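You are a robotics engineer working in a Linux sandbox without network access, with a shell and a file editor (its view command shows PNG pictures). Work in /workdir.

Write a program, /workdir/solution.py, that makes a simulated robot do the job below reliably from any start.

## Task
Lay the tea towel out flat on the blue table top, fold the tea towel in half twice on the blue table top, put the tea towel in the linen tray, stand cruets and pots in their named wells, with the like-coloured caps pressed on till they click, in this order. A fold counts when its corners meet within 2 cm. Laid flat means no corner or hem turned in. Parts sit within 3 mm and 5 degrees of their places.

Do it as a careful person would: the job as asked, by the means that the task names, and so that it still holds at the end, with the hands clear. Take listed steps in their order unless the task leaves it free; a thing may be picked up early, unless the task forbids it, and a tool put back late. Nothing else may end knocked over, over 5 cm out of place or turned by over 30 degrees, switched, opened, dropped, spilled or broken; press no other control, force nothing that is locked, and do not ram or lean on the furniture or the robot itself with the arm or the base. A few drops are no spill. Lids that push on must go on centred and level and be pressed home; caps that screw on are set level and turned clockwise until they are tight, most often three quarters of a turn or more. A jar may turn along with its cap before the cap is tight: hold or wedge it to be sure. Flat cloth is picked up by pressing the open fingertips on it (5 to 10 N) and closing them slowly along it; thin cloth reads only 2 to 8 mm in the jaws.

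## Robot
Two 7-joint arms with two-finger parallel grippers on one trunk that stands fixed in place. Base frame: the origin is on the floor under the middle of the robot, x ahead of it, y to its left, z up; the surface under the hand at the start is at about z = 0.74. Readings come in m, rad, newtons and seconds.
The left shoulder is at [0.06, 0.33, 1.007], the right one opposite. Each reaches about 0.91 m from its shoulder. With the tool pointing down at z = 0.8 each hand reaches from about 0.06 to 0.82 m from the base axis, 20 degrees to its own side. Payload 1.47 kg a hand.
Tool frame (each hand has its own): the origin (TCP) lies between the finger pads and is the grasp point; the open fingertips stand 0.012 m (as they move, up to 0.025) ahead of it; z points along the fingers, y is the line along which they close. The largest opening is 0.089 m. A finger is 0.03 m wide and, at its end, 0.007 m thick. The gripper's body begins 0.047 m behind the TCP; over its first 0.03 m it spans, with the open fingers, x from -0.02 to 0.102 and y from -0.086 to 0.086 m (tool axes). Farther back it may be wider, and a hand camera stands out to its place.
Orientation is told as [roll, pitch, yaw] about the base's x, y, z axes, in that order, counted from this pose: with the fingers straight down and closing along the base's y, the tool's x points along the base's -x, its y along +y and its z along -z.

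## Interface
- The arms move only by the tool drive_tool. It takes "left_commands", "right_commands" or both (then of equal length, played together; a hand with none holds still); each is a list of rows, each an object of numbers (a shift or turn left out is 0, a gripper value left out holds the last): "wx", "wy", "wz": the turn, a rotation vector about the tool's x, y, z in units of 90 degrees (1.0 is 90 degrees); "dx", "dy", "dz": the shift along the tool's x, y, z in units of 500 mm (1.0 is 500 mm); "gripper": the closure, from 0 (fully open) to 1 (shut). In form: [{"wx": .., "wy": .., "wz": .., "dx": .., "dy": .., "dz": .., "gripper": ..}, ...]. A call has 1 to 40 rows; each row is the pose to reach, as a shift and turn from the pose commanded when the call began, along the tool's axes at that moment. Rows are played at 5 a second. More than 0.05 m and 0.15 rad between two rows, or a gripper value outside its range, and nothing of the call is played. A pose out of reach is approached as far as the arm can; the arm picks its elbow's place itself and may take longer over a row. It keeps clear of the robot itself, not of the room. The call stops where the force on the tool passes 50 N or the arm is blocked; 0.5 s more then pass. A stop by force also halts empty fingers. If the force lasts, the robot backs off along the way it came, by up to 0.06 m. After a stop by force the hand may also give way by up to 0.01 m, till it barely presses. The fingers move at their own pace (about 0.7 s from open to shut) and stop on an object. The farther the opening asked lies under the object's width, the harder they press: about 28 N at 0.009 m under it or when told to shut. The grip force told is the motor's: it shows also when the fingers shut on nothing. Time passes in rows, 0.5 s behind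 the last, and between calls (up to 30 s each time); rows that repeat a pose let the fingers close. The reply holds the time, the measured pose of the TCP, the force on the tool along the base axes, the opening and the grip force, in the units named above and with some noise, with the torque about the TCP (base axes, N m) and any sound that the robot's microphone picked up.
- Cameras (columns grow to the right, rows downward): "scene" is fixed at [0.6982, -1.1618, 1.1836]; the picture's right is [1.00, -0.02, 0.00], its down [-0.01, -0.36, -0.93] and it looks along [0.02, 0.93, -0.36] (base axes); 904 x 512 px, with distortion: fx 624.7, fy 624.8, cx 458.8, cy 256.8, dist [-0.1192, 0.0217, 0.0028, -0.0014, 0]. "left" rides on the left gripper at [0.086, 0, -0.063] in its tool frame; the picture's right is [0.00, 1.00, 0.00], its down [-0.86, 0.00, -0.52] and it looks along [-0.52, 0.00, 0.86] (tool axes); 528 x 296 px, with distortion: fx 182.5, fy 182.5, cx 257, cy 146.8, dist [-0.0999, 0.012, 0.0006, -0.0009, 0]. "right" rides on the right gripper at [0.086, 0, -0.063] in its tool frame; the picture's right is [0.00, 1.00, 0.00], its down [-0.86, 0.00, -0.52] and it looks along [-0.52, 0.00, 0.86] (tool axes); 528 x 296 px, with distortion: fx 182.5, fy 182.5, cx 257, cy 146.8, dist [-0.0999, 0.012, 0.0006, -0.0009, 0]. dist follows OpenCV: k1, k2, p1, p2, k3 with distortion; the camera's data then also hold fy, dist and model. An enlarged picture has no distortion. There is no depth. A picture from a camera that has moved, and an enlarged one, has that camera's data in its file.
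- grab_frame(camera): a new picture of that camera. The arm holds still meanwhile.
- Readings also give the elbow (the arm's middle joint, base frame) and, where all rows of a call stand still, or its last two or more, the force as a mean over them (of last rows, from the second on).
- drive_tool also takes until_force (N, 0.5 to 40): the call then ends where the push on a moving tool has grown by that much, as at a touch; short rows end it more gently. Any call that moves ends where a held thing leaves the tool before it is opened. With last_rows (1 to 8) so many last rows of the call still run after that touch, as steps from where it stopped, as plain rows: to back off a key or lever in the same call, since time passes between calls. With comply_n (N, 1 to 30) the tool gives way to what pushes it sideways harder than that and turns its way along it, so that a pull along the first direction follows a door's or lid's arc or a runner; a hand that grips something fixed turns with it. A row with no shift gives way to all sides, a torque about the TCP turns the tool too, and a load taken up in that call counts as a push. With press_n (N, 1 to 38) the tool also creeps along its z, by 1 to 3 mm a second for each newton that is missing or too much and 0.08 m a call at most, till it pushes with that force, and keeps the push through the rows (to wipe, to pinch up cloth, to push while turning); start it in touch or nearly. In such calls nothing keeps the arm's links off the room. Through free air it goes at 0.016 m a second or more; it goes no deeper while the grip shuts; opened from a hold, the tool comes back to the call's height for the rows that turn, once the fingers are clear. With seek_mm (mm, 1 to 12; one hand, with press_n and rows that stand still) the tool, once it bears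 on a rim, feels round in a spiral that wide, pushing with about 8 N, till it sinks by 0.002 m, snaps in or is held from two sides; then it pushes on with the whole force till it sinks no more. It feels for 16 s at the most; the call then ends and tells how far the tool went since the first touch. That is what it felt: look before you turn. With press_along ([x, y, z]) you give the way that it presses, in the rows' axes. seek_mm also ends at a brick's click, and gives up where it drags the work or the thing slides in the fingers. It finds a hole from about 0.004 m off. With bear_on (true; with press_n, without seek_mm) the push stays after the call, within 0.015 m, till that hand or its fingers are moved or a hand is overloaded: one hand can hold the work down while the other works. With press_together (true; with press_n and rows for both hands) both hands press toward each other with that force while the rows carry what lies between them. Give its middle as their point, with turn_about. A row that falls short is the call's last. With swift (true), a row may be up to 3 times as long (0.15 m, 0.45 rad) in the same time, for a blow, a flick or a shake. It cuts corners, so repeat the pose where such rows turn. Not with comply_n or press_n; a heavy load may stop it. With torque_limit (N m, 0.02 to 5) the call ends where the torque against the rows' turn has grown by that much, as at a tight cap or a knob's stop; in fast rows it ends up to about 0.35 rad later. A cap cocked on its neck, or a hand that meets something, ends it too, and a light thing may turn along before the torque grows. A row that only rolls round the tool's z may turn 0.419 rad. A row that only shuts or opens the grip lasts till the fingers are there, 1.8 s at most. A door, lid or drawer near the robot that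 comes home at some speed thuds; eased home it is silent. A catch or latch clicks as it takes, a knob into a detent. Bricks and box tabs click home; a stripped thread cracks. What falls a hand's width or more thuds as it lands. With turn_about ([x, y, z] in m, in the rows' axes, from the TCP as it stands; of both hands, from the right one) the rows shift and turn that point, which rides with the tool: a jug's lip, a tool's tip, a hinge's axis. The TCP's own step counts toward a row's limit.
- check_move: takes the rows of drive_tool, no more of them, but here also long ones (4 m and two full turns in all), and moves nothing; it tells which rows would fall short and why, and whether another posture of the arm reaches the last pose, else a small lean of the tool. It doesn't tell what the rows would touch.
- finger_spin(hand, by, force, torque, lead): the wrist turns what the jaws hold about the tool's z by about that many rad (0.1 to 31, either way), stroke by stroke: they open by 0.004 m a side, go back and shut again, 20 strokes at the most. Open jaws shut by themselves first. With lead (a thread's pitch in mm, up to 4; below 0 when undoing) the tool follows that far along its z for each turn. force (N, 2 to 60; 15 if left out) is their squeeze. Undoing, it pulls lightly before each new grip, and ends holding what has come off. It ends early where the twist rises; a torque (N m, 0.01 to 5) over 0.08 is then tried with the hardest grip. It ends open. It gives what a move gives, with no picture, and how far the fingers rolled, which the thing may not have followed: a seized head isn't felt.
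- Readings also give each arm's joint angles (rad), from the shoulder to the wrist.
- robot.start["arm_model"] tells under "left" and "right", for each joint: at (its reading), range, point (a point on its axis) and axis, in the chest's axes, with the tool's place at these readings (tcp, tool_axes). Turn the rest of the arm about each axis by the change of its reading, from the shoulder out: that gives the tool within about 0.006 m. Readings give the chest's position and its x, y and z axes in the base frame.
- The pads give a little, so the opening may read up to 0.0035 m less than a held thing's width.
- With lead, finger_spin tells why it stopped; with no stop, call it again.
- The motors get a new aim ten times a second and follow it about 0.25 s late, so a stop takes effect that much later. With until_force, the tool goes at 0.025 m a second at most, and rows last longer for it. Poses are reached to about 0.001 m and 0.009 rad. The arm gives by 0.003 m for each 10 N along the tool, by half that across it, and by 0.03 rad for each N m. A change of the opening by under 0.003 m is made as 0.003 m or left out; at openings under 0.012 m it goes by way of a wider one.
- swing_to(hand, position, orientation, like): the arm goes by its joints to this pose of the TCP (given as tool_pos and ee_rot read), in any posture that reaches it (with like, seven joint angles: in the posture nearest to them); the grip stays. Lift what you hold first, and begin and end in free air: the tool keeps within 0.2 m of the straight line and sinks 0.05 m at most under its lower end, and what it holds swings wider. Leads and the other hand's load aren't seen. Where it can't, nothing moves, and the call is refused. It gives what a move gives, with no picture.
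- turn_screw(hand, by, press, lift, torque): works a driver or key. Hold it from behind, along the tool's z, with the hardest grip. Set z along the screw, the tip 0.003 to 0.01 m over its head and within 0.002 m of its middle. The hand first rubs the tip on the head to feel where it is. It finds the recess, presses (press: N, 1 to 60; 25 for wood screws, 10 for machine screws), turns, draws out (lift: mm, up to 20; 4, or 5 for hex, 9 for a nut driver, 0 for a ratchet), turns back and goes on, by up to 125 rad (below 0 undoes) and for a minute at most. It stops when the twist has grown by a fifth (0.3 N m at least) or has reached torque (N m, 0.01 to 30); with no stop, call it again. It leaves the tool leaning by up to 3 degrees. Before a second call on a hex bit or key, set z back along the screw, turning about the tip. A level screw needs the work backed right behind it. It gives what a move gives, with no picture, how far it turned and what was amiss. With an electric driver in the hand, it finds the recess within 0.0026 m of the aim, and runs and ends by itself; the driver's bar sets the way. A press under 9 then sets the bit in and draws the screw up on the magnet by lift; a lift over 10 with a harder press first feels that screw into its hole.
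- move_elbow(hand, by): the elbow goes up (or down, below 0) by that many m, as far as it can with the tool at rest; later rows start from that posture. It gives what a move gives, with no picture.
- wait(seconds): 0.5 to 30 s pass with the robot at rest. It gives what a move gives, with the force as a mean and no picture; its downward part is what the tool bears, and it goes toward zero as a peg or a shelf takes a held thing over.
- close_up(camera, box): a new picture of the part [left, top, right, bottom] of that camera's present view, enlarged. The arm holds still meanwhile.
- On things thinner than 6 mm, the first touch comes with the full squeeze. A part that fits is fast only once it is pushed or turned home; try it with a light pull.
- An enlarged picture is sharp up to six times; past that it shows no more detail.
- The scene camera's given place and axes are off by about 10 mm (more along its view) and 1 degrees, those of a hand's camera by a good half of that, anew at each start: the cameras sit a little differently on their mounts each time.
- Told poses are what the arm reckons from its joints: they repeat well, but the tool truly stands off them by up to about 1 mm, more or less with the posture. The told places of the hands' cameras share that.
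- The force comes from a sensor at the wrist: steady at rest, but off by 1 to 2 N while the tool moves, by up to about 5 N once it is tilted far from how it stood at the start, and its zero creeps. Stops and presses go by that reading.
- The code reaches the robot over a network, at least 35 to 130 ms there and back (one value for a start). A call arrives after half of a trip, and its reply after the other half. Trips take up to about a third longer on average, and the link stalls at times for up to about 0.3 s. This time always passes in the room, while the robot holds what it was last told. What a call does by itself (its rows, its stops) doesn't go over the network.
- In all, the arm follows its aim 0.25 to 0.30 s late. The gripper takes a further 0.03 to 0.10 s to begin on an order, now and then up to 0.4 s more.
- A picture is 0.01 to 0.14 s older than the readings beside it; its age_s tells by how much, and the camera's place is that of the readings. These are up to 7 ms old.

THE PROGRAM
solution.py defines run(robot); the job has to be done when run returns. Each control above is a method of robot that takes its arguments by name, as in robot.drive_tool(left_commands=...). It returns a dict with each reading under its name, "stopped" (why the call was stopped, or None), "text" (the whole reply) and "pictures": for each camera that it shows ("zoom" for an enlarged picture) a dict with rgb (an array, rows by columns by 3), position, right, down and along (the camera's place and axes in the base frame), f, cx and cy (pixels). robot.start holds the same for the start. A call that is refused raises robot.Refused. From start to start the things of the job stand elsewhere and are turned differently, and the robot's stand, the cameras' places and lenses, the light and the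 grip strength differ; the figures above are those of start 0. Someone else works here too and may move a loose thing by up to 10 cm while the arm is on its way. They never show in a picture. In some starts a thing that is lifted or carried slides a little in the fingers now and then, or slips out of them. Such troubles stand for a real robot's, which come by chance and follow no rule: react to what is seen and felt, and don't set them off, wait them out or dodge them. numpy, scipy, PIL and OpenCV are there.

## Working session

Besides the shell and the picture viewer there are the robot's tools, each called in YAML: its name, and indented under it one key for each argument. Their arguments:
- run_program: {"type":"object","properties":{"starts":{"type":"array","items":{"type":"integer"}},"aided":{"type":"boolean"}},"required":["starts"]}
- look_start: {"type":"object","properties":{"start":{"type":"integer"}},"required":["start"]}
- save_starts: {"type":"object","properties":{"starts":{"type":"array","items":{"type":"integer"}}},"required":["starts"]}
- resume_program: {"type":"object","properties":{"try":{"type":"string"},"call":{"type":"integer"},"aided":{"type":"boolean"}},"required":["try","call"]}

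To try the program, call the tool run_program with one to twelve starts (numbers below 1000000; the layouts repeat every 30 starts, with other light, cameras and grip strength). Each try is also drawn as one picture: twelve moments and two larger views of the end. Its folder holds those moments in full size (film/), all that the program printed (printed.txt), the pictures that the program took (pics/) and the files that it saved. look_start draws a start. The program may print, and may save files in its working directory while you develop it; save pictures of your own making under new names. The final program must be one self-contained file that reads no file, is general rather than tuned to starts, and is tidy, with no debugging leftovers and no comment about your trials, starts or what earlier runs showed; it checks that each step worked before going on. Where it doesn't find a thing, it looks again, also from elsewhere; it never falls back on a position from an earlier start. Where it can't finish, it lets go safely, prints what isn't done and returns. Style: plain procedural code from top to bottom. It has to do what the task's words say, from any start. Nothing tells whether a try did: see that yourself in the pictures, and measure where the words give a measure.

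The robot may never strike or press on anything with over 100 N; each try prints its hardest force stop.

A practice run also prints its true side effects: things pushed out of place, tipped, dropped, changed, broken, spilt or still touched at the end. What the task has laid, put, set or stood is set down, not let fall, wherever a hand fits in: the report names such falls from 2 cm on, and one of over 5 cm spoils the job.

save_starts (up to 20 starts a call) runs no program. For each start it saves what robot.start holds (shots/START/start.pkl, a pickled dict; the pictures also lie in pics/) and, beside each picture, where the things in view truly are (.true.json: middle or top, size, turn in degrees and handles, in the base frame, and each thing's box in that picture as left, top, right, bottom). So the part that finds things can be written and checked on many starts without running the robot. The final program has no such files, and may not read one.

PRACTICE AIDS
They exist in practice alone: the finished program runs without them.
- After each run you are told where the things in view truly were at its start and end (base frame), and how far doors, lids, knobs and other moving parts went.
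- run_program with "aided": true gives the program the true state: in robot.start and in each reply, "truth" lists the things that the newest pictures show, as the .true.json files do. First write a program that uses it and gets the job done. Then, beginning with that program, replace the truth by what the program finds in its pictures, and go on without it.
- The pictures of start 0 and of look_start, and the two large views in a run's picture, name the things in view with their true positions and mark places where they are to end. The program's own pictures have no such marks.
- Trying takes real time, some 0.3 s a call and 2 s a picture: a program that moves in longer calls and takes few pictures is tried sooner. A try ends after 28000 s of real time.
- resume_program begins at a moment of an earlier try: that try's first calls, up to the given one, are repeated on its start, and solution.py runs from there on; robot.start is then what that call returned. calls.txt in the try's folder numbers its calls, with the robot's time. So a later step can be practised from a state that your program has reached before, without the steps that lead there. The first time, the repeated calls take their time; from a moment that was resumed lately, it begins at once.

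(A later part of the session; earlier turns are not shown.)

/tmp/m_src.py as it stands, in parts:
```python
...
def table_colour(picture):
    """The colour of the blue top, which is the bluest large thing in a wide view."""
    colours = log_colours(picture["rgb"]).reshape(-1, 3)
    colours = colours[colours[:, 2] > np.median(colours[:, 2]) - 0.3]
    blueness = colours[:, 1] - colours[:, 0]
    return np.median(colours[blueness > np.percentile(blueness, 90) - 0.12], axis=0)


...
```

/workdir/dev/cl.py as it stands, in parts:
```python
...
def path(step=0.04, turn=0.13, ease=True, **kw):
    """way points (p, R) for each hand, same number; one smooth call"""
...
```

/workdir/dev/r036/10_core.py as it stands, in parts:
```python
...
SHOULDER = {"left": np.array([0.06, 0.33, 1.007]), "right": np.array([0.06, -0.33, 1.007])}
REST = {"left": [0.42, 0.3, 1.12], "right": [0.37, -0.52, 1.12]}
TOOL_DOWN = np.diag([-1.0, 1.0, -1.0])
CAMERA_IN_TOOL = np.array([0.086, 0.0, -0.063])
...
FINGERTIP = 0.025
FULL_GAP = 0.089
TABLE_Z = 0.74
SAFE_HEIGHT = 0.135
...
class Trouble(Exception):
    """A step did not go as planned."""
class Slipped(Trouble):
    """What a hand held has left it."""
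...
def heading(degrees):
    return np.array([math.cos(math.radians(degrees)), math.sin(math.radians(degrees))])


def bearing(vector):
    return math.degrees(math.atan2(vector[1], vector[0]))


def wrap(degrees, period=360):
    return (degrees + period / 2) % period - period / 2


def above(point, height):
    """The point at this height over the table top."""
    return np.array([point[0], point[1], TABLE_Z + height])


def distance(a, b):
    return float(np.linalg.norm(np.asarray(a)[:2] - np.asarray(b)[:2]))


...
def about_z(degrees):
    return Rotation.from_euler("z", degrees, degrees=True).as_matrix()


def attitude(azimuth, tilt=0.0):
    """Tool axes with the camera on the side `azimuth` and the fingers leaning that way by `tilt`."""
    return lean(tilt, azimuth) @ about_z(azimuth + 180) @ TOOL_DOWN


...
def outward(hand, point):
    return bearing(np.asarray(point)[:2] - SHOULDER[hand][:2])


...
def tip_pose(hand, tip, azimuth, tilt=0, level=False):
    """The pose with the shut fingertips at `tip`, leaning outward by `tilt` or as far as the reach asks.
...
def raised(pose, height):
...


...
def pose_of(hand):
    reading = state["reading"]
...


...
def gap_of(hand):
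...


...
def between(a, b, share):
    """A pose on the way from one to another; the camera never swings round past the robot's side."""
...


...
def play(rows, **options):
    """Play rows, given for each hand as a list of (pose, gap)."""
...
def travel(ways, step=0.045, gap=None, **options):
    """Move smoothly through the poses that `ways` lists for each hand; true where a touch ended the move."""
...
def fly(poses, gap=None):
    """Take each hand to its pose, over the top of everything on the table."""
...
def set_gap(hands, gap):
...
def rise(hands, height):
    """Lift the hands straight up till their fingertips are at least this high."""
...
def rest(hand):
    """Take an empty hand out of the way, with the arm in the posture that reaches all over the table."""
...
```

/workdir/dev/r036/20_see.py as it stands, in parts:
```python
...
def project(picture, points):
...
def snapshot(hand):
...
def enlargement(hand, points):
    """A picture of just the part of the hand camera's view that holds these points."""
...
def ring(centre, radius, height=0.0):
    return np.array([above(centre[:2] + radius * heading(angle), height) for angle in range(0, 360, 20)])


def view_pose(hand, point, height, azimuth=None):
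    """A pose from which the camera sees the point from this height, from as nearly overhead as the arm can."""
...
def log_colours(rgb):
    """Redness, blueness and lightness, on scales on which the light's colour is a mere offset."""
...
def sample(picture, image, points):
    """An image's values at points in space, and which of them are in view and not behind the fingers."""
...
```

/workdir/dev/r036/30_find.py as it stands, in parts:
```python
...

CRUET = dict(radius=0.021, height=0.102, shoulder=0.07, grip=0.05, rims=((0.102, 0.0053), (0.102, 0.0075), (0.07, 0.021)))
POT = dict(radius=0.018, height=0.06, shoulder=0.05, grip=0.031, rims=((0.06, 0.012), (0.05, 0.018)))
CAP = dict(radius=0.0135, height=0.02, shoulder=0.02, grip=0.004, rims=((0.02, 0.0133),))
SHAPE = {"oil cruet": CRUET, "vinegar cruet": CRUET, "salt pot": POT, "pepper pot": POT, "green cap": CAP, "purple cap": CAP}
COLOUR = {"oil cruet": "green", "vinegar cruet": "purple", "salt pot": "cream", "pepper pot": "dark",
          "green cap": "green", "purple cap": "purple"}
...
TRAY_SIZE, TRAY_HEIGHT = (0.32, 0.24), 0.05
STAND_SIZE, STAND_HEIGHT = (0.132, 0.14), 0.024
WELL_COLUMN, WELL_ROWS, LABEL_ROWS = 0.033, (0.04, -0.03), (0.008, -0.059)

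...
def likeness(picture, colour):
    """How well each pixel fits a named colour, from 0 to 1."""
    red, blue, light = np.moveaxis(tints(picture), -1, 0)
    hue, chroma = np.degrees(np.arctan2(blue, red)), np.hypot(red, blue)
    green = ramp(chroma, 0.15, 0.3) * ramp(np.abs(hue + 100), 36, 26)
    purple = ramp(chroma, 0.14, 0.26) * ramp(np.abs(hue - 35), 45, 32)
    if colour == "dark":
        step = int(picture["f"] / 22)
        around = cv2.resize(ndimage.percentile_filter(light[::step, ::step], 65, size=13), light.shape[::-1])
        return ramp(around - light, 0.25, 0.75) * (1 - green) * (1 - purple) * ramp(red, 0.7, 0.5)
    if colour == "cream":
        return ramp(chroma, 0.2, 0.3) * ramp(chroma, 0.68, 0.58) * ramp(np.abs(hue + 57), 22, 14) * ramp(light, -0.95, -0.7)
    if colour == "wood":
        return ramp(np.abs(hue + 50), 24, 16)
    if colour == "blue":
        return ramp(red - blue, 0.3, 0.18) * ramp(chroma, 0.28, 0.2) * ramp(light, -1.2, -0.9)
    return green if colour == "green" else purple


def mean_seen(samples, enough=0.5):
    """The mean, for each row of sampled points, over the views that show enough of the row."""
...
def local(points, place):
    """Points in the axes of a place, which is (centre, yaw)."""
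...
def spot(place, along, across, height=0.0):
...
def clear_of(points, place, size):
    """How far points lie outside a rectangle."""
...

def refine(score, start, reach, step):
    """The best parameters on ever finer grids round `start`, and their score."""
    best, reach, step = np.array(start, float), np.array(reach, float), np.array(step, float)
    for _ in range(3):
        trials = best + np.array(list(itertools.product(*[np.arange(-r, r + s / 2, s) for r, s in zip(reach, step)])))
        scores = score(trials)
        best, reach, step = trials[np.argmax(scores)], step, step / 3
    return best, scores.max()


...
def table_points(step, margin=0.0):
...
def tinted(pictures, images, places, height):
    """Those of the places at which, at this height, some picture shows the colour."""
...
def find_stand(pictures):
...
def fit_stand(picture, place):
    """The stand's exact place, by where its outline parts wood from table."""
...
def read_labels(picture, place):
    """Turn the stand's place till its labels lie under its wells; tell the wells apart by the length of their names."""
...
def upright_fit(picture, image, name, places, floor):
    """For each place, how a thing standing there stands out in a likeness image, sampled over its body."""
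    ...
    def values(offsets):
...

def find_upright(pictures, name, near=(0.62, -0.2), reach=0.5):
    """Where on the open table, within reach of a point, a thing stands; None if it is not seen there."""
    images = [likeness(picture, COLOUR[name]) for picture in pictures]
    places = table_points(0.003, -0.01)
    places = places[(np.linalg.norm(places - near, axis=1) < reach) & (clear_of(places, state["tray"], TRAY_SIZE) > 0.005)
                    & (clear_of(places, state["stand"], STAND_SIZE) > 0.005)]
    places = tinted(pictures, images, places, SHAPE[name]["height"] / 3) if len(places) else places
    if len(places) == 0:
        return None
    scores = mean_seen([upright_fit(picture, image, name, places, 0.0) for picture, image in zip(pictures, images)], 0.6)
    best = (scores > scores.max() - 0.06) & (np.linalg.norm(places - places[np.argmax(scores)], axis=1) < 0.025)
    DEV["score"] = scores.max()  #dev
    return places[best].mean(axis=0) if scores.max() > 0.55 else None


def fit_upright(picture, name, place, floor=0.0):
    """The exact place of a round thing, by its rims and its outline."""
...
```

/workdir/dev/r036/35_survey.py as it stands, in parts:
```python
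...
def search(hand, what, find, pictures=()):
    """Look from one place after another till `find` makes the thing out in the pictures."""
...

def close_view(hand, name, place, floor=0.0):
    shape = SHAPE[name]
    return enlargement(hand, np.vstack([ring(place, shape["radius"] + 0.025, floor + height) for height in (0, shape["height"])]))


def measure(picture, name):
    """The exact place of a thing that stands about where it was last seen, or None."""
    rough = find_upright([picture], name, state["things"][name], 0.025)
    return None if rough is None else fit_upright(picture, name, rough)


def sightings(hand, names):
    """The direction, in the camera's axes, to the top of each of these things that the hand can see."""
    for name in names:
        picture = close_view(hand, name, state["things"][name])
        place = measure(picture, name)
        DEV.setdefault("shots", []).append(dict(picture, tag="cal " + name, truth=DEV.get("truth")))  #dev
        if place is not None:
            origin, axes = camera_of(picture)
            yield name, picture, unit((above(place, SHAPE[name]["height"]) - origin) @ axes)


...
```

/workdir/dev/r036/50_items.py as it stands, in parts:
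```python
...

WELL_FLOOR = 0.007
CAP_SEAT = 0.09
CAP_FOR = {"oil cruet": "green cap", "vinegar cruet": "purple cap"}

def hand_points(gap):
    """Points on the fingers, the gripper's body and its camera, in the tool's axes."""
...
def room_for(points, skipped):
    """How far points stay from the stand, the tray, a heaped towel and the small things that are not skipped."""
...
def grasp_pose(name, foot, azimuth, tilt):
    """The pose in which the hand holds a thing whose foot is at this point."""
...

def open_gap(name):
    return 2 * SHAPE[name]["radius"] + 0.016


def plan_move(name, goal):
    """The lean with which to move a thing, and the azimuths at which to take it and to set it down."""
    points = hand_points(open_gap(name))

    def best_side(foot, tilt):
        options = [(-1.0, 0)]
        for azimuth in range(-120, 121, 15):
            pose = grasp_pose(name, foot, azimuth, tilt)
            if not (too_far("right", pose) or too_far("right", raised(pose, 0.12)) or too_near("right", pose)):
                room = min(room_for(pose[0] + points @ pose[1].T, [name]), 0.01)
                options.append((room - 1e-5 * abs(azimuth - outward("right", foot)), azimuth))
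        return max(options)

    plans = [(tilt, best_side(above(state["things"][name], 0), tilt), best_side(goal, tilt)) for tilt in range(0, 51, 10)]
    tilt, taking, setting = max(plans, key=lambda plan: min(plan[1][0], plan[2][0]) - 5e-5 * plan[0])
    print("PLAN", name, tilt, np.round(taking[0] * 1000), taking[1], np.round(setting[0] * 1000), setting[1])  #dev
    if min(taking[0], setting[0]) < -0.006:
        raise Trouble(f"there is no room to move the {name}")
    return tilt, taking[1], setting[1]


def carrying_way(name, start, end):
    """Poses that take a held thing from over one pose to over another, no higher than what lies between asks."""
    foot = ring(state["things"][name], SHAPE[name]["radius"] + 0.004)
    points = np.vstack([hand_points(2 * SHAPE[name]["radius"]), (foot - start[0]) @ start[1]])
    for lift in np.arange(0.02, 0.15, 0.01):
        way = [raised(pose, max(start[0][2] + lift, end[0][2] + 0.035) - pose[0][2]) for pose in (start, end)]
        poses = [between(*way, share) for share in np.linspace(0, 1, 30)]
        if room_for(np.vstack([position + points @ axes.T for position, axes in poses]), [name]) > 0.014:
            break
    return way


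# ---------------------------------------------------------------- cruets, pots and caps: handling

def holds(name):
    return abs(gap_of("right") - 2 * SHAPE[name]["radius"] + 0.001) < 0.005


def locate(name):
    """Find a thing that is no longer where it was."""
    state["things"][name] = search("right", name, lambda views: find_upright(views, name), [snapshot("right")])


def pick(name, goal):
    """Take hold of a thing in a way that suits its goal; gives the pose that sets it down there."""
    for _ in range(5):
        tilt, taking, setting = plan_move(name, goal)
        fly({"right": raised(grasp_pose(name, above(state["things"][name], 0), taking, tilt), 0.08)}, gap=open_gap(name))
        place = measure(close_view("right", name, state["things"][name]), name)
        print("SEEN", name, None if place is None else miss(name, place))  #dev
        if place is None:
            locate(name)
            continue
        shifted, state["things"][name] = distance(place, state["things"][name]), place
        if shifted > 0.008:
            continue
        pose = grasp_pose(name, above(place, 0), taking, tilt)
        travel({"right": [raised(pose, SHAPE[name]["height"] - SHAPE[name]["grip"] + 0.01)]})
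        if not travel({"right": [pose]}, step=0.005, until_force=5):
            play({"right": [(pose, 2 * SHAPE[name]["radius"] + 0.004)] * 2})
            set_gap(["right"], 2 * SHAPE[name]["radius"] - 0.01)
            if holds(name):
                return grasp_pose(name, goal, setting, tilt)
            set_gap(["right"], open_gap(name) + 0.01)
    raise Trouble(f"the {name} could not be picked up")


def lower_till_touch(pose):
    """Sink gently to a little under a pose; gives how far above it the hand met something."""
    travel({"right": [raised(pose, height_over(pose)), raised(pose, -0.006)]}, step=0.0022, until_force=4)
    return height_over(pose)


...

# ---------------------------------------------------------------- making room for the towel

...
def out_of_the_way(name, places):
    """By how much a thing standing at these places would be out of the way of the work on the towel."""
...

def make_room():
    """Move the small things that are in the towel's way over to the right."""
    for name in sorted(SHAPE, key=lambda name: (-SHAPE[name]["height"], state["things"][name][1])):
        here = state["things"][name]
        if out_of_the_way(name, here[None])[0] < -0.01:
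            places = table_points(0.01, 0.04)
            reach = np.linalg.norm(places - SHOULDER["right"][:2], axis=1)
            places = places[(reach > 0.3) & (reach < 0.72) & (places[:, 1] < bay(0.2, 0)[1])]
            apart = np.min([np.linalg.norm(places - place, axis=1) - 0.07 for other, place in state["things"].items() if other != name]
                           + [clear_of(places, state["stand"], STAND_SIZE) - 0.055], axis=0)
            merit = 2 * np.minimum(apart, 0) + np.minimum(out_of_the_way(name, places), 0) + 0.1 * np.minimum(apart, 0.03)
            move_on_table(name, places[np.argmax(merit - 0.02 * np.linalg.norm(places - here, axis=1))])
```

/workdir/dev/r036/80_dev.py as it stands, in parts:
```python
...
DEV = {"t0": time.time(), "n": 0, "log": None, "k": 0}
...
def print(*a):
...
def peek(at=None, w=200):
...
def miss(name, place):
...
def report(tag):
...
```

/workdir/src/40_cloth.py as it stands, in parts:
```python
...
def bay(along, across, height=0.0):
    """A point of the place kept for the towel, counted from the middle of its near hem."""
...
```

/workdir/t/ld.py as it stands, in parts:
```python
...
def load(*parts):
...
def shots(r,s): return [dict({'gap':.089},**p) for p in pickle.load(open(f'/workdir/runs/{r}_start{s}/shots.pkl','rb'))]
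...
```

```bash
cd /workdir && python3 - <<'E'
import re
def sub(name,new,s):
    m=re.search(r'^def %s\(.*?(?=^def |^# -----|\Z)'%name,s,re.S|re.M); assert m,name
    return s[:m.start()]+new.strip('\n')+'\n\n\n'+s[m.end():] if new else s[:m.start()]+s[m.end():]
def rep(s,a,b):
    assert a in s,a
    return s.replace(a,b)
p='src/30_find.py'; s=open(p).read()
s=rep(s,'''CRUET = dict(radius=0.021, height=0.102, shoulder=0.07, grip=0.05, rims=((0.102, 0.0053), (0.102, 0.0075), (0.07, 0.021)))
POT = dict(radius=0.018, height=0.06, shoulder=0.05, grip=0.031, rims=((0.06, 0.012), (0.05, 0.018)))
CAP = dict(radius=0.0135, height=0.02, shoulder=0.02, grip=0.004, rims=((0.02, 0.0133),))
''','''CRUET = dict(radius=0.021, height=0.102, shoulder=0.07, grip=0.05, rims=((0.102, 0.0053), (0.102, 0.0075), (0.07, 0.021)),
             profile=((0, 0.021), (0.07, 0.021), (0.087, 0.0095), (0.102, 0.0075)))
POT = dict(radius=0.018, height=0.06, shoulder=0.05, grip=0.031, rims=((0.06, 0.012), (0.05, 0.018)),
           profile=((0, 0.018), (0.05, 0.018), (0.06, 0.012)))
CAP = dict(radius=0.0135, height=0.02, shoulder=0.02, grip=0.004, rims=((0.02, 0.0133),),
           profile=((0, 0.0135), (0.02, 0.0135)))
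''')
s=rep(s,"STAND_SIZE, STAND_HEIGHT = (0.132, 0.14), 0.024\n","STAND_SIZE, STAND_HEIGHT, WELL_FLOOR = (0.132, 0.14), 0.024, 0.007\n")
s=rep(s,'''    return green if colour == "green" else purple
''','''    fit = green if colour == "green" else purple
    return np.maximum(fit, ndimage.binary_fill_holes(fit > 0.5))
''')
s=sub('find_upright','''
def find_thing(pictures, name, near=(0.62, -0.2), reach=0.5, least=0.55, floor=0.0):
    """Where, within reach of a point, a thing is on the open table or, with a floor, on the stand; else None."""
    images = [likeness(picture, COLOUR[name]) for picture in pictures]
    places = table_points(0.003, -0.01)
    beside_stand = clear_of(places, state["stand"], STAND_SIZE)
    places = places[(np.linalg.norm(places - near, axis=1) < reach) & (clear_of(places, state["tray"], TRAY_SIZE) > 0.005)
                    & (beside_stand < 0 if floor else beside_stand > 0.005)]
    places = tinted(pictures, images, places, floor + SHAPE[name]["height"] / 3) if len(places) else places
    if len(places) == 0:
        return None
    scores = mean_seen([upright_fit(picture, image, name, places, floor) for picture, image in zip(pictures, images)], 0.6)
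    best = (scores > scores.max() - 0.06) & (np.linalg.norm(places - places[np.argmax(scores)], axis=1) < 0.025)
    DEV["score"] = scores.max()  #dev
    return places[best].mean(axis=0) if scores.max() > least else None
''',s)
s=s.rstrip('\n')+'''


def covered(picture, image, name, place, top):
    """The values of an image that a thing covers, with its middle over this place and its top end pointing this way."""
    shape = SHAPE[name]
    middle = above(place, floor_at(place) + (shape["height"] / 2 if top[2] else shape["radius"]))
    circle = CIRCLE @ np.linalg.svd([top])[2][1:]
    rings = project(picture, np.array([middle + (along - shape["height"] / 2) * top + radius * circle
                                       for along, radius in shape["profile"]])).round().astype(np.int32)
    mask = np.zeros(image.shape, np.uint8)
    for pair in zip(rings, rings[1:]):
        cv2.fillConvexPoly(mask, cv2.convexHull(np.vstack(pair)), 1)
    return image[mask > 0]


def fit_resting(picture, name, near):
    """The place of a thing that may stand, lie or be upside down, and the way its top end points; None if nothing fits."""
    image, shape = likeness(picture, COLOUR[name]), SHAPE[name]

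    def top_of(trial):
        return np.append(heading(trial[2]), 0) if len(trial) == 3 else UP

    def score(trials):
        return np.array([(covered(picture, image, name, trial[:2], top_of(trial)) - 0.5).sum() for trial in trials])

    reach = shape["height"] / 2
    standing, standing_fit = refine(score, near, [0.012, 0.012], [0.004, 0.004])
    lying, lying_fit = refine(score, [*near, 0], [reach, reach, 180], [reach / 3, reach / 3, 30])
    if lying_fit > 1.1 * standing_fit:
        lying = max((refine(score, lying + [0, 0, turn], [0.009, 0.009, 9], [0.003, 0.003, 3]) for turn in (0, 180)), key=lambda fit: fit[1])[0]
    best = lying if lying_fit > 1.1 * standing_fit else standing
    place, top = best[:2], top_of(best)
    rim, hollow = [sample(picture, log_colours(picture["rgb"])[..., 2], ring(place, radius, floor_at(place) + CAP["height"]))[0]
                   for radius in (0.011, 0.006)]
    DEV["rest"] = round(lying_fit / standing_fit, 2), round(covered(picture, image, name, place, top).mean(), 2), round(float(np.median(rim) - np.percentile(hollow, 30)), 2)  #dev
    if covered(picture, image, name, place, top).sum() <= 0.6 * covered(picture, image, name, place, top).size:
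        return None
    return place, -top if shape is CAP and top[2] and np.median(rim) - np.percentile(hollow, 30) > 0.2 else top


'''
s=rep(s,'''def refine(''','''def floor_at(place):
    """The height of what a thing at this place stands on."""
    if not state["wells"] or clear_of(place, state["stand"], STAND_SIZE) > 0:
        return 0.0
    return WELL_FLOOR if min(distance(local(place, state["stand"]), well) for well in state["wells"].values()) < 0.006 else STAND_HEIGHT


def refine(''')
open(p,'w').write(s)

p='src/10_core.py'; s=open(p).read()
s=rep(s,'TOOL_DOWN = ','UP = np.array([0.0, 0.0, 1.0])\nCIRCLE = np.array([(math.cos(angle), math.sin(angle)) for angle in np.radians(np.arange(0, 360, 20))])\nTOOL_DOWN = ')
open(p,'w').write(s)
p='src/20_see.py'; s=open(p).read()
s=rep(s,'above(centre[:2] + radius * heading(angle), height) for angle in range(0, 360, 20)','above(centre[:2] + radius * way, height) for way in CIRCLE')
open(p,'w').write(s)

p='src/35_survey.py'; s=open(p).read()
s=s.replace('find_upright','find_thing')
s=sub('close_view','''
def close_view(hand, name):
    shape, place = SHAPE[name], state["things"][name]
    return enlargement(hand, np.vstack([ring(place, shape["radius"] + 0.025, floor_at(place) + height) for height in (0, shape["height"])]))
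''',s)
s=sub('measure','''
def measure(picture, name):
    """The exact place of a thing that stands about where it was last seen, or None."""
    floor = floor_at(state["things"][name])
    rough = find_thing([picture], name, state["things"][name], 0.025, floor=floor)
    return None if rough is None else fit_upright(picture, name, rough, floor)
''',s)
s=rep(s,'close_view(hand, name, state["things"][name])','close_view(hand, name)')
open(p,'w').write(s)

p='src/50_items.py'; s=open(p).read()
head=s[:s.index('# ---------------------------------------------------------------- cruets, pots and caps: handling')]
room=s[s.index('# ---------------------------------------------------------------- making room'):]
head=rep(head,'WELL_FLOOR = 0.007\n','')
head=rep(head,'CAP_FOR = {"oil cruet": "green cap", "vinegar cruet": "purple cap"}','CRUET_OF = {"green cap": "oil cruet", "purple cap": "vinegar cruet"}')
head=rep(head,'best_side(above(state["things"][name], 0), tilt)','best_side(foot_of(name), tilt)')
head=rep(head,'def open_gap','''def foot_of(name):
    return above(state["things"][name], floor_at(state["things"][name]))


def open_gap''')
head=sub('carrying_way','''
def carrying_way(name, start, end, radius):
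    """Poses that take a held thing from over one pose to over another, no higher than what lies between asks."""
    foot = ring(state["things"][name], radius + 0.004, floor_at(state["things"][name]))
    points = np.vstack([hand_points(2 * SHAPE[name]["radius"]), (foot - start[0]) @ start[1]])
    for lift in np.arange(0.02, 0.15, 0.01):
        way = [raised(pose, max(start[0][2] + lift, end[0][2] + 0.035) - pose[0][2]) for pose in (start, end)]
        poses = [between(*way, share) for share in np.linspace(0, 1, 30)]
        if room_for(np.vstack([position + points @ axes.T for position, axes in poses]), [name]) > 0.014:
            break
    return way


def clear_spot(name):
    """The place at which the hand has most room to tip a thing over."""
    places = table_points(0.02, 0.08)
    places = places[(np.abs(np.linalg.norm(places - SHOULDER["right"][:2], axis=1) - 0.52) < 0.02) & (places[:, 1] < 0.05)]
    return max(places, key=lambda place: room_for(np.array([above(place + along * heading(outward("right", place)), 0)
                                                            for along in np.arange(-0.15, 0.16, 0.05)]), [name]))
''',head)
body='''# ---------------------------------------------------------------- cruets, pots and caps: handling

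def holds(name):
    return abs(gap_of("right") - 2 * SHAPE[name]["radius"] + 0.001) < 0.005


def height_over(pose):
    return pose_of("right")[0][2] - pose[0][2]


def relocate(name):
    """Search the table, and then the stand, for a thing that is no longer where it was."""
    try:
        return search("right", name, lambda views: find_thing(views, name, least=0.45), [snapshot("right")])
    except Trouble:
        fly({"right": view_pose("right", state["stand"][0] - [0.1, 0], 0.3)})
        return search("right", name, lambda views: find_thing(views, name, floor=STAND_HEIGHT), [snapshot("right")])


def examine(name):
    """Look at a thing from overhead, searching for it if need be; gives the way its top end points."""
    for _ in range(3):
        place = state["things"][name]
        fly({"right": view_pose("right", place, 0.27)}, gap=FULL_GAP)
        picture = enlargement("right", ring(place, 0.13))
        DEV.setdefault("shots", []).append(dict(picture, tag="exam " + name, truth=DEV.get("truth"), state={k: state[k] for k in ("mount", "blue", "table", "tray", "stand", "wells")}, things=dict(state["things"])))  #dev
        rough = find_thing([picture], name, place, 0.06, 0.4, floor_at(place))
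        found = None if rough is None else fit_resting(picture, name, rough)
        print("EXAM", name, found, DEV.get("score"), DEV.get("rest"), found and miss(name, found[0]))  #dev
        if found:
            state["things"][name] = found[0]
            return found[1]
        state["things"][name] = relocate(name)
    raise Trouble(f"the {name} is not to be seen")


def grasp(name, pose, clearance):
    """Sink round a thing from this far above the pose that holds it, and close the jaws."""
    travel({"right": [raised(pose, clearance)]}, gap=open_gap(name))
    if travel({"right": [pose]}, step=0.005, until_force=5):
        raise Trouble(f"the fingers met something on their way round the {name}")
    play({"right": [(pose, 2 * SHAPE[name]["radius"] + 0.004)] * 2})
    set_gap(["right"], 2 * SHAPE[name]["radius"] - 0.01)
    if not holds(name):
        raise Trouble(f"the {name} is not in the fingers")
    state["taken"] = pose


def bring(name, end, radius):
    """Carry the held thing, which is this wide round its middle, to just over the pose that sets it down."""
    way = carrying_way(name, pose_of("right"), end, radius)
    for poses, step in ((way[:1], 0.012), (way[1:] + [raised(end, 0.034)], 0.035)):
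        travel({"right": poses}, step=step)
        if not holds(name):
            raise Slipped(f"the {name} has slipped out of the fingers")


def fetch(name, goal):
    """Pick up a standing thing and bring it over its goal; gives the pose that sets it down there."""
    tilt, taking, setting = plan_move(name, goal)
    fly({"right": raised(grasp_pose(name, foot_of(name), taking, tilt), 0.08)}, gap=open_gap(name))
    place = measure(close_view("right", name), name)
    print("SEEN", name, None if place is None else miss(name, place))  #dev
    if place is None or distance(place, state["things"][name]) > 0.01:
        raise Trouble(f"the {name} has moved")
    state["things"][name] = place
    grasp(name, grasp_pose(name, foot_of(name), taking, tilt), SHAPE[name]["height"] - SHAPE[name]["grip"] + 0.01)
    end = grasp_pose(name, goal, setting, tilt)
    bring(name, end, SHAPE[name]["radius"])
    return end


def lower_till_touch(pose):
    """Sink gently to a little under a pose; true if the hand met something."""
    return travel({"right": [raised(pose, height_over(pose)), raised(pose, -0.006)]}, step=0.0022, until_force=4)


def press_down(force, rows, **options):
    """Push straight down with a force; true if a click was heard."""
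    pose = pose_of("right")
    heard = str(play({"right": [(pose, None)] * rows}, press_n=force, press_along=(-pose[1][2]).tolist(), **options).get("heard"))
    print("PRESS", force, options, heard, (pose_of("right")[0] - pose[0]) * 1000)  #dev
    return "snap" in heard or "click" in heard


def release(name, place):
    play({"right": [(raised(pose_of("right"), 0.001), open_gap(name) - 0.006)] * 4})
    state["things"][name], state["taken"] = place[:2], None
    travel({"right": [raised(pose_of("right"), SHAPE[name]["height"] - SHAPE[name]["grip"] + 0.015)]}, step=0.03)


def take_back(name):
    """Set a thing that is still in the fingers down where it was taken, and lift the hand clear."""
    start, state["taken"] = state["taken"], None
    if start and gap_of("right") > 2 * SHAPE[name]["radius"] - 0.009:
        travel({"right": carrying_way(name, start, pose_of("right"), SHAPE[name]["radius"])[::-1]}, step=0.025)
        lower_till_touch(start)
    set_gap(["right"], open_gap(name))
    rise(["right"], SAFE_HEIGHT)


def toppled_grip(name, place, top, axes):
    """The pose with these axes that holds the body of a thing that lies, or stands either way up, at this place."""
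    shape = SHAPE[name]
    point = above(place, floor_at(place) + (shape["height"] / 2 if top[2] else shape["radius"])) - 0.008 * (shape is CRUET) * top
    return point - (FINGERTIP + 0.0125 - shape["radius"]) * axes[:, 2], axes


def shift_toppled(name, top, goal):
    """Take a thing that is not upright to another place as it is, and turn its top end outward as far as the wrist allows."""
    place, straight = state["things"][name], outward("right", goal)
    azimuth = straight if top[2] else bearing(top)
    if abs(wrap(azimuth - straight)) > (90 if SHAPE[name] is CAP else 125):
        azimuth, straight = wrap(azimuth + 180), straight - 110 * (SHAPE[name] is not CAP)
    start = toppled_grip(name, place, top, tip_pose("right", above(place, SAFE_HEIGHT), azimuth)[1])
    start = raised(start, max(0.0, TABLE_Z + 0.002 - (start[0] + hand_points(open_gap(name)) @ start[1].T)[:, 2].min()))
    turn = about_z(straight - azimuth)
    end = above(goal, 0) + turn @ (start[0] - foot_of(name)), turn @ start[1]
    fly({"right": raised(start, 0.06)}, gap=open_gap(name))
    grasp(name, start, 0.04)
    bring(name, end, SHAPE[name]["height"] / 2)
    lower_till_touch(end)
    release(name, goal)


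def tip_over(name, top):
    """Give a thing a quarter turn that raises the end which points outward and turns its foot outward."""
    place = state["things"][name]
    azimuth = outward("right", place) + (0 if top[2] else wrap(bearing(top) - outward("right", place), 180))
    goal = place + 0.06 * heading(azimuth)
    start = toppled_grip(name, place, top, attitude(azimuth, -28))
    end = toppled_grip(name, goal, np.append(heading(azimuth), 0) if top[2] else UP, attitude(azimuth, 59))
    fly({"right": raised(start, 0.06)}, gap=open_gap(name))
    grasp(name, start, 0.04)
    bring(name, end, SHAPE[name]["radius"])
    lower_till_touch(end)
    release(name, goal)
    travel({"right": [tip_pose("right", above(place, 0.17), azimuth)]})
    rest("right")


def set_upright(name, top):
    """Take the next step toward standing a toppled thing up again."""
    place, spot_with_room = state["things"][name], clear_spot(name)
    askew = not top[2] and abs(wrap(bearing(top) - outward("right", place), 180 if SHAPE[name] is CAP else 360)) > 25
    if askew or distance(place, spot_with_room) > 0.035:
        shift_toppled(name, top, spot_with_room)
    else:
        tip_over(name, top)


def persist(name, step):
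    """Look at a thing and do a step with it, again and again till the step tells that it has worked."""
    for _ in range(16):
        try:
            if step(name, examine(name)):
                return
        except Trouble as trouble:
            print(f"Trying again: {trouble}.")
            report("retry"); peek(state["things"][name], 130)  #dev
            take_back(name)
    raise Trouble(f"the {name} could not be put in its place")


# ---------------------------------------------------------------- filling the stand

def seat(name):
    """Where the foot of a thing belongs."""
    return spot(state["stand"], *state["wells"][CRUET_OF.get(name, name)], WELL_FLOOR + CAP_SEAT * (name in CRUET_OF))


def locate_stand():
    """Measure the stand from above and read which well is which."""
    for _ in range(4):
        centre = state["stand"][0]
        fly({"right": view_pose("right", centre, 0.28)}, gap=FULL_GAP)
        picture = enlargement("right", ring(centre, 0.125, STAND_HEIGHT))
        DEV.setdefault("shots", []).append(dict(picture, tag="stand", truth=DEV.get("truth"), mount=state["mount"], blue=state["blue"]))  #dev
        rough = state["stand"] if state["wells"] else find_stand([picture])
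        if rough is not None:
            if not state["wells"]:
                rough, state["wells"] = read_labels(picture, fit_stand(picture, rough)[0])
            place, sharpness = fit_stand(picture, rough)
            print("STAND", miss("wooden cruet stand", place[0]), round(sharpness, 2), round(place[1], 1))  #dev
            if sharpness > 0.25:
                state["stand"] = place
                state["things"].update({name: seat(name)[:2] for name in state["done"] if name in SHAPE})
                return
        state["wells"] = None
        state["stand"] = search("right", "cruet stand", find_stand, [snapshot("right")])
    raise Trouble("the cruet stand could not be measured")


def work_in(name, end):
    """Lower a held thing into its seat, letting the hand give way to the rim; true if it sinks all the way."""
    if not lower_till_touch(end):
        raise Trouble(f"the seat of the {name} is not where it was")
    print("TOUCH", name, round(height_over(end) * 1000, 1))  #dev
    for options in ({"comply_n": 1}, {"comply_n": 1}, {"seek_mm": 6}):
        if height_over(end) > 0.005:
            press_down(8, 8, **options)
    return height_over(end) <= 0.005


def press_top(name, force):
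    """Press on a thing in its seat with the shut fingertips; true if its top is then as low as it should be."""
    top = seat(name) + SHAPE[name]["height"] * UP
    position, axes = tip_pose("right", top, outward("right", top), level=True)
    pose = position + 0.015 * axes[:, 0] * (axes[2, 0] > 0.04), axes
    fly({"right": raised(pose, 0.03)}, gap=0.0)
    touched = lower_till_touch(pose)
    print("TOP", name, touched, round(height_over(pose) * 1000, 1))  #dev
    clicked = touched and height_over(pose) < 0.012 and press_down(force, 8)
    low = touched and height_over(pose) < 0.003 - 0.0003 * force
    print("TOP", name, clicked, round(height_over(pose) * 1000, 1))  #dev
    travel({"right": [raised(pose, 0.04)]}, step=0.02)
    return clicked or low


def stand_in_well(name, top):
    if top[2] < 1:
        return set_upright(name, top)
    locate_stand()
    goal = seat(name)
    if distance(state["things"][name], goal) < 0.006 and press_top(name, 4):
        return True
    sunk = work_in(name, fetch(name, goal))
    release(name, goal)
    return sunk or press_top(name, 4)


def put_cap_on(name, top):
    if top[2] < 1:
        return set_upright(name, top)
    locate_stand()
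    goal = seat(name)
    on_neck = work_in(name, fetch(name, goal))
    clicked = press_down(21, 7)
    if not (on_neck or clicked):
        raise Trouble(f"the {name} does not go on")
    release(name, goal)
    return clicked or press_top(name, 26) or press_top(name, 34)


def fill_stand():
    """Stand the pots and cruets in their wells, the farther one of each pair first, and cap the cruets."""
    rest("left")
    locate_stand()
    for pair in (("salt pot", "pepper pot"), ("oil cruet", "vinegar cruet"), CRUET_OF):
        for name in sorted(pair, key=lambda name: -distance(seat(name), SHOULDER["right"])):
            persist(name, put_cap_on if name in CRUET_OF else stand_in_well)
            state["done"].append(name)
            report(name)  #dev


'''
room=room[:room.index('def make_room')]+'''def park(name, top):
    """Move a thing that is in the towel's way over to the right."""
    here = state["things"][name]
    if out_of_the_way(name, here[None])[0] > -0.01:
        return True
    places = table_points(0.01, 0.04 if top[2] else 0.07)
    reach = np.linalg.norm(places - SHOULDER["right"][:2], axis=1)
    places = places[(reach > 0.3) & (reach < 0.72) & (places[:, 1] < bay(0.2, 0)[1])]
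    apart = np.min([np.linalg.norm(places - place, axis=1) - 0.07 for other, place in state["things"].items() if other != name]
                   + [clear_of(places, state["stand"], STAND_SIZE) - 0.055], axis=0) - 0.03 * (not top[2])
    merit = 2 * np.minimum(apart, 0) + np.minimum(out_of_the_way(name, places), 0) + 0.1 * np.minimum(apart, 0.03)
    goal = places[np.argmax(merit - 0.02 * np.linalg.norm(places - here, axis=1))]
    if top[2] < 1:
        shift_toppled(name, top, goal)
    else:
        lower_till_touch(fetch(name, above(goal, 0)))
        release(name, goal)
    return True


def make_room():
    for name in sorted(SHAPE, key=lambda name: (-SHAPE[name]["height"], state["things"][name][1])):
        if out_of_the_way(name, state["things"][name][None])[0] < -0.01:
            persist(name, park)


'''
open(p,'w').write(head+body+room)
E
cat > t/rest.py <<'E'
import sys,glob,re,json,cv2,time; sys.path.insert(0,'/workdir/t')
from ld import *
from numpy import array,float32
m=load(10,20,30,35,40,50); m.print=lambda *a:0; m.state['wells']=None
def pic(f,hand='right'):
    j=json.load(open(f[:-4]+'.json')); p={k:np.array(v) if isinstance(v,list) else v for k,v in j.items()}
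    p['rgb']=cv2.imread(f)[...,::-1]; p['hand']=hand; p['gap']=0.05; return p
def state(d): m.state.update(eval(next(l for l in open(d+'/log.txt') if l.startswith('STATE'))[6:]))
if __name__=='__main__':
  for d in sorted(glob.glob('/workdir/runs/036_start*'))[int(sys.argv[1])::2]:
    state(d); out=[]
    for p in pickle.load(open(d+'/shots.pkl','rb')):
        if p.get('tag','').startswith('cal') and p['hand']=='right':
            n=p['tag'][4:]; pl=m.state['things'][n]
            if d.endswith('t5') : continue
            tilt=np.degrees(np.arctan2(m.distance(p['position'],pl),p['position'][2]-.74))
            if tilt<24:
                t=time.time(); r=m.find_thing([p],n,pl,0.06,0.4); f=None if r is None else m.fit_resting(p,n,r)
                out.append('%s t%.0f %s %s %s'%(n[:4],tilt,None if f is None else (int(f[1][2]),int(1000*m.distance(f[0],pl))),'%.2f'%m.DEV['score'],' '.join('%.2f'%v for v in m.DEV['rest'])))
    if out: print(d[-7:],p['rgb'].shape,'%.1fs'%(time.time()-t),'; '.join(out),flush=True)
E
export OMP_NUM_THREADS=1; python3 t/rest.py 0 > /tmp/a.txt 2>&1 & OMP_NUM_THREADS=1 python3 t/rest.py 1 > /tmp/b.txt 2>&1; wait; cat /tmp/a.txt /tmp/b.txt
```

```text
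_start1 (296, 528, 3) 0.6s oil  t16 (1, 1) 1.00 0.43 0.84 0.06; vine t22 (1, 0) 1.00 0.68 0.87 -0.02; gree t23 (1, 0) 1.00 0.94 0.95 -0.00; oil  t11 (1, 2) 1.00 -0.18 0.76 -0.01; vine t15 (1, 1) 1.00 0.40 0.81 -0.01; purp t20 (1, 0) 1.00 0.92 0.95 0.04; gree t16 (1, 0) 1.00 0.90 0.97 -0.01; pepp t20 (1, 1) 1.00 0.87 0.91 0.16; oil  t16 (1, 1) 1.00 0.51 0.84 0.05; vine t22 (1, 1) 1.00 0.63 0.87 0.00; gree t24 (1, 0) 1.00 0.94 0.95 -0.02
start11 (296, 528, 3) 0.6s oil  t10 (1, 0) 1.00 -0.11 0.72 0.15; purp t23 (1, 1) 1.00 0.95 0.94 -0.03; salt t15 (1, 1) 1.00 0.37 0.80 0.03; vine t14 (1, 0) 1.00 0.43 0.84 -0.04; oil  t7 (1, 0) 1.00 -0.16 0.82 0.02; purp t16 (1, 1) 1.00 0.90 0.95 -0.04; salt t10 (1, 1) 1.00 0.15 0.84 -0.03; vine t9 (1, 4) 1.00 -0.09 0.79 0.21; gree t18 (1, 0) 1.00 0.90 0.97 0.00; oil  t10 (1, 3) 1.00 -0.31 0.75 0.12; purp t23 (1, 0) 1.00 0.94 0.95 0.01; salt t15 (1, 2) 1.00 0.45 0.85 0.03; vine t14 (1, 0) 1.00 0.38 0.87 0.04
_start2 (296, 528, 3) 0.5s pepp t13 (1, 2) 0.98 0.68 0.93 0.08; salt t13 (1, 0) 1.00 0.35 0.86 0.04; purp t13 (1, 0) 1.00 0.88 0.97 0.04; vine t23 (1, 2) 1.00 0.68 0.84 0.04; pepp t9 (1, 2) 0.99 0.42 0.86 0.15; gree t18 (1, 0) 1.00 0.90 0.97 -0.00; salt t9 (1, 0) 1.00 0.20 0.88 -0.05; purp t9 (1, 0) 1.00 0.86 0.97 0.02; vine t16 (1, 0) 1.00 0.18 0.76 0.01; pepp t14 (1, 1) 0.99 0.55 0.88 0.10; salt t13 (1, 0) 1.00 0.41 0.87 0.03; purp t13 (1, 0) 1.00 0.87 0.97 0.02; vine t23 (1, 7) 1.00 0.91 0.95 0.01
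_start4 (296, 528, 3) 0.7s purp t14 (1, 0) 1.00 0.88 0.97 0.03; gree t22 (1, 1) 1.00 0.91 0.97 0.05; oil  t15 (1, 1) 1.00 0.32 0.85 0.07; pepp t17 (1, 2) 0.95 0.89 0.91 0.03; purp t10 (1, 0) 1.00 0.83 0.99 0.03; gree t15 (1, 0) 1.00 0.89 0.97 -0.05; oil  t10 (1, 0) 1.00 0.08 0.81 0.08; salt t17 (1, 1) 1.00 0.41 0.84 0.23; purp t14 (1, 0) 1.00 0.87 0.97 0.08; gree t22 (1, 1) 1.00 0.93 0.96 -0.07; oil  t15 (1, 1) 1.00 0.50 0.83 0.11
_start6 (296, 528, 3) 0.4s salt t11 (1, 0) 1.00 0.26 0.83 -0.14; gree t18 (1, 0) 1.00 0.91 0.96 -0.06; salt t7 (1, 0) 1.00 0.11 0.86 0.01; pepp t16 (1, 2) 0.99 0.90 0.89 0.05; gree t12 (1, 0) 1.00 0.88 0.96 -0.02; purp t20 (1, 0) 1.00 0.93 0.95 0.08; oil  t19 (1, 1) 1.00 0.40 0.89 -0.02; salt t11 (1, 1) 1.00 0.37 0.84 0.03; gree t18 (1, 1) 1.00 0.91 0.96 0.04
_start8 (296, 528, 3) 0.4s vine t13 (1, 2) 1.00 0.34 0.80 0.11; purp t19 (1, 0) 1.00 0.92 0.95 -0.05; vine t9 (1, 4) 1.00 -0.19 0.77 0.13; pepp t17 (1, 2) 0.87 0.59 0.76 0.10; salt t20 (1, 1) 1.00 0.51 0.85 -0.04; vine t13 (1, 0) 1.00 0.21 0.83 -0.04
start10 (296, 528, 3) 0.5s gree t3 (1, 0) 1.00 0.81 0.99 -0.08; pepp t20 (1, 3) 0.95 0.56 0.77 0.28; salt t15 (1, 0) 1.00 0.30 0.80 -0.02; vine t21 (1, 0) 1.00 0.64 0.87 0.04; gree t2 (1, 1) 1.00 0.81 1.00 0.04; pepp t14 (1, 3) 1.00 0.52 0.91 0.22; oil  t17 (1, 2) 1.00 0.25 0.86 -0.01; salt t10 (1, 0) 1.00 0.24 0.86 -0.15; vine t14 (1, 1) 1.00 0.37 0.80 0.08; gree t3 (1, 0) 1.00 0.81 0.99 -0.04; pepp t20 (1, 2) 1.00 0.83 0.95 0.06; salt t15 (1, 0) 1.00 0.46 0.84 -0.01; vine t21 (1, 1) 1.00 0.54 0.84 0.03
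start12 (296, 528, 3) 0.4s purp t12 (1, 0) 1.00 0.87 0.96 -0.05; pepp t23 (1, 13) 0.95 0.61 0.71 0.15; purp t8 (1, 0) 1.00 0.84 0.97 -0.02; pepp t16 (1, 15) 0.86 0.30 0.66 0.27; vine t19 (1, 0) 1.00 0.32 0.87 -0.01; gree t20 (1, 0) 1.00 0.91 0.97 0.03; purp t12 (1, 1) 1.00 0.87 0.97 0.02; pepp t23 (1, 3) 0.88 0.59 0.65 0.19
_start3 (296, 528, 3) 0.4s oil  t6 (1, 2) 1.00 0.18 0.83 0.09; purp t16 (1, 0) 1.00 0.89 0.96 -0.01; oil  t4 (1, 0) 1.00 -0.06 0.83 0.53; purp t11 (1, 0) 1.00 0.86 0.97 0.07; pepp t17 (1, 1) 0.98 0.55 0.91 0.14; vine t19 (1, 1) 1.00 0.38 0.83 0.03; oil  t6 (1, 3) 1.00 -0.00 0.84 0.10; purp t16 (1, 0) 1.00 0.89 0.96 0.04
_start7 (296, 528, 3) 0.6s vine t18 (1, 0) 1.00 0.47 0.80 0.15; salt t18 (1, 1) 1.00 0.39 0.76 0.09; oil  t7 (1, 0) 1.00 0.27 0.91 0.04; gree t24 (1, 0) 1.00 0.94 0.94 0.12; vine t12 (1, 1) 1.00 -0.03 0.79 0.06; salt t12 (1, 0) 1.00 0.07 0.77 0.05; oil  t5 (1, 0) 1.00 0.13 0.93 0.42; gree t16 (1, 0) 1.00 0.90 0.96 0.03; pepp t22 (1, 1) 0.99 0.65 0.87 0.07; vine t18 (1, 0) 1.00 0.44 0.84 0.11; salt t18 (1, 1) 1.00 0.54 0.79 0.05; oil  t7 (1, 0) 1.00 0.12 0.88 0.12; gree t24 (1, 1) 1.00 0.95 0.94 0.05
_start9 (296, 528, 3) 0.5s oil  t23 (1, 1) 1.00 0.75 0.90 0.09; salt t20 (1, 0) 1.00 0.52 0.84 0.02; purp t23 (1, 0) 1.00 0.94 0.95 0.06; oil  t16 (1, 1) 1.00 0.29 0.86 0.06; pepp t17 (1, 1) 0.96 0.55 0.85 0.04; vine t21 (1, 0) 1.00 0.27 0.79 0.02; salt t14 (1, 0) 1.00 0.29 0.85 0.02; purp t16 (1, 0) 1.00 0.89 0.96 0.05; oil  t23 (1, 1) 1.00 0.72 0.91 0.08; salt t20 (1, 0) 1.00 0.60 0.87 0.03; purp t24 (1, 0) 1.00 0.94 0.95 0.04
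```

```bash
cd /workdir && python3 - <<'E'
p='src/30_find.py'; s=open(p).read()
a=s.index("    reach = shape[\"height\"] / 2\n    standing")
s=s[:a]+'''    reach = shape["height"] / 2
    fits = [refine(score, near, [0.012, 0.012], [0.004, 0.004]), refine(score, [*near, 0], [reach, reach, 180], [reach / 3, reach / 3, 30])]
    fits.append(refine(score, fits[1][0] + [0, 0, 180], [0.012, 0.012, 8], [0.004, 0.004, 4]))
    best = max(fits, key=lambda fit: fit[1])[0]
    place, top = best[:2], top_of(best)
    values = covered(picture, image, name, place, top)
    rim, hollow = [sample(picture, log_colours(picture["rgb"])[..., 2], ring(place, radius, floor_at(place) + CAP["height"]))[0]
                   for radius in (0.011, 0.006)]
    DEV["rest"] = round(fits[1][1] / fits[0][1], 2), round(fits[2][1] / fits[0][1], 2), round(values.mean(), 2), round(float(np.median(rim) - np.percentile(hollow, 30)), 2)  #dev
    if values.sum() <= values.size / 2:
        return None
    return place, -top if shape is CAP and top[2] and np.median(rim) - np.percentile(hollow, 30) > 0.25 else top


'''
open(p,'w').write(s)
E
cat > t/rest2.py <<'E'
import sys; sys.path.insert(0,'/workdir/t')
from rest import *
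d='/workdir/runs/036_start5'; state(d); np.set_printoptions(precision=3)
def go(f,n,pl):
    p=pic(f); pl=np.array(pl); r=m.find_thing([p],n,pl,0.3,0.3); print(f[-30:],n,r,m.DEV['score'],None if r is None else m.fit_resting(p,n,r),m.DEV.get('rest'))
for f in ('073_right','079_zoom','081_zoom','077_right'): go(d+'/pics/%s.png'%f,'vinegar cruet',[.357,-.318])
m.state['things']['vinegar cruet']=np.array([.357,-.318])
for f in ('073_right','079_zoom','081_zoom'): go(d+'/pics/%s.png'%f,'purple cap',[.343,-.222])
m.state['things']={}
for f in ('157_right','160_right','164_zoom'): go('/workdir/runs/022_start5/pics/%s.png'%f,'green cap',[.558,-.184])
m.state['blue']['right']=m.table_colour(pic('/workdir/runs/022_start26/pics/006_right.png')); m.state['stand']=(np.array([.534,-.344]),0)
for f in ('164_right','167_zoom'): go('/workdir/runs/022_start26/pics/%s.png'%f,'purple cap',[.425,-.461])
E
python3 t/rest2.py
```

```text
/036_start5/pics/073_right.png vinegar cruet [ 0.377 -0.339] 0.5558741251627605 (array([ 0.358, -0.318]), array([ 0.231, -0.973,  0.   ])) (np.float32(-348.48), np.float32(-272.79), np.float32(0.83), 0.09)
s/036_start5/pics/079_zoom.png vinegar cruet [ 0.365 -0.282] 0.6939217249552408 (array([ 0.357, -0.318]), array([ 0.238, -0.971,  0.   ])) (np.float32(4.07), np.float32(5.55), np.float32(0.85), 0.03)
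s/036_start5/pics/081_zoom.png vinegar cruet [ 0.365 -0.282] 0.6999998092651367 (array([ 0.357, -0.318]), array([ 0.238, -0.971,  0.   ])) (np.float32(11.16), np.float32(14.81), np.float32(0.87), -0.0)
/036_start5/pics/077_right.png vinegar cruet [ 0.357 -0.274] 0.6487781524658203 (array([ 0.358, -0.32 ]), array([ 0.174, -0.985,  0.   ])) (np.float32(-2.41), np.float32(-1.46), np.float32(0.65), 0.35)
/036_start5/pics/073_right.png purple cap [ 0.344 -0.222] 1.0 (array([ 0.345, -0.224]), array([0.862, 0.507, 0.   ])) (np.float32(1.09), np.float32(1.09), np.float32(0.93), -0.11)
s/036_start5/pics/079_zoom.png purple cap [ 0.343 -0.222] 1.0 (array([ 0.343, -0.222]), array([0., 0., 1.])) (np.float32(0.95), np.float32(0.95), np.float32(0.93), -0.08)
s/036_start5/pics/081_zoom.png purple cap [ 0.344 -0.222] 1.0 (array([ 0.343, -0.222]), array([0., 0., 1.])) (np.float32(0.97), np.float32(0.97), np.float32(0.92), -0.05)
/022_start5/pics/157_right.png green cap [ 0.558 -0.182] 1.0 (array([ 0.558, -0.182]), array([-0., -0., -1.])) (np.float32(0.88), np.float32(0.88), np.float32(0.95), 1.37)
/022_start5/pics/160_right.png green cap [ 0.558 -0.183] 1.0 (array([ 0.558, -0.182]), array([-0., -0., -1.])) (np.float32(0.89), np.float32(0.89), np.float32(0.97), 1.67)
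s/022_start5/pics/164_zoom.png green cap [ 0.559 -0.184] 1.0 (array([ 0.558, -0.184]), array([-0., -0., -1.])) (np.float32(0.93), np.float32(0.94), np.float32(0.97), 1.67)
022_start26/pics/164_right.png purple cap [ 0.421 -0.457] 1.0 (array([ 0.421, -0.456]), array([-0., -0., -1.])) (np.float32(0.97), np.float32(0.98), np.float32(0.91), 0.96)
/022_start26/pics/167_zoom.png purple cap [ 0.421 -0.468] 1.0 (array([ 0.419, -0.468]), array([-0., -0., -1.])) (np.float32(0.94), np.float32(0.94), np.float32(0.99), 1.39)
```

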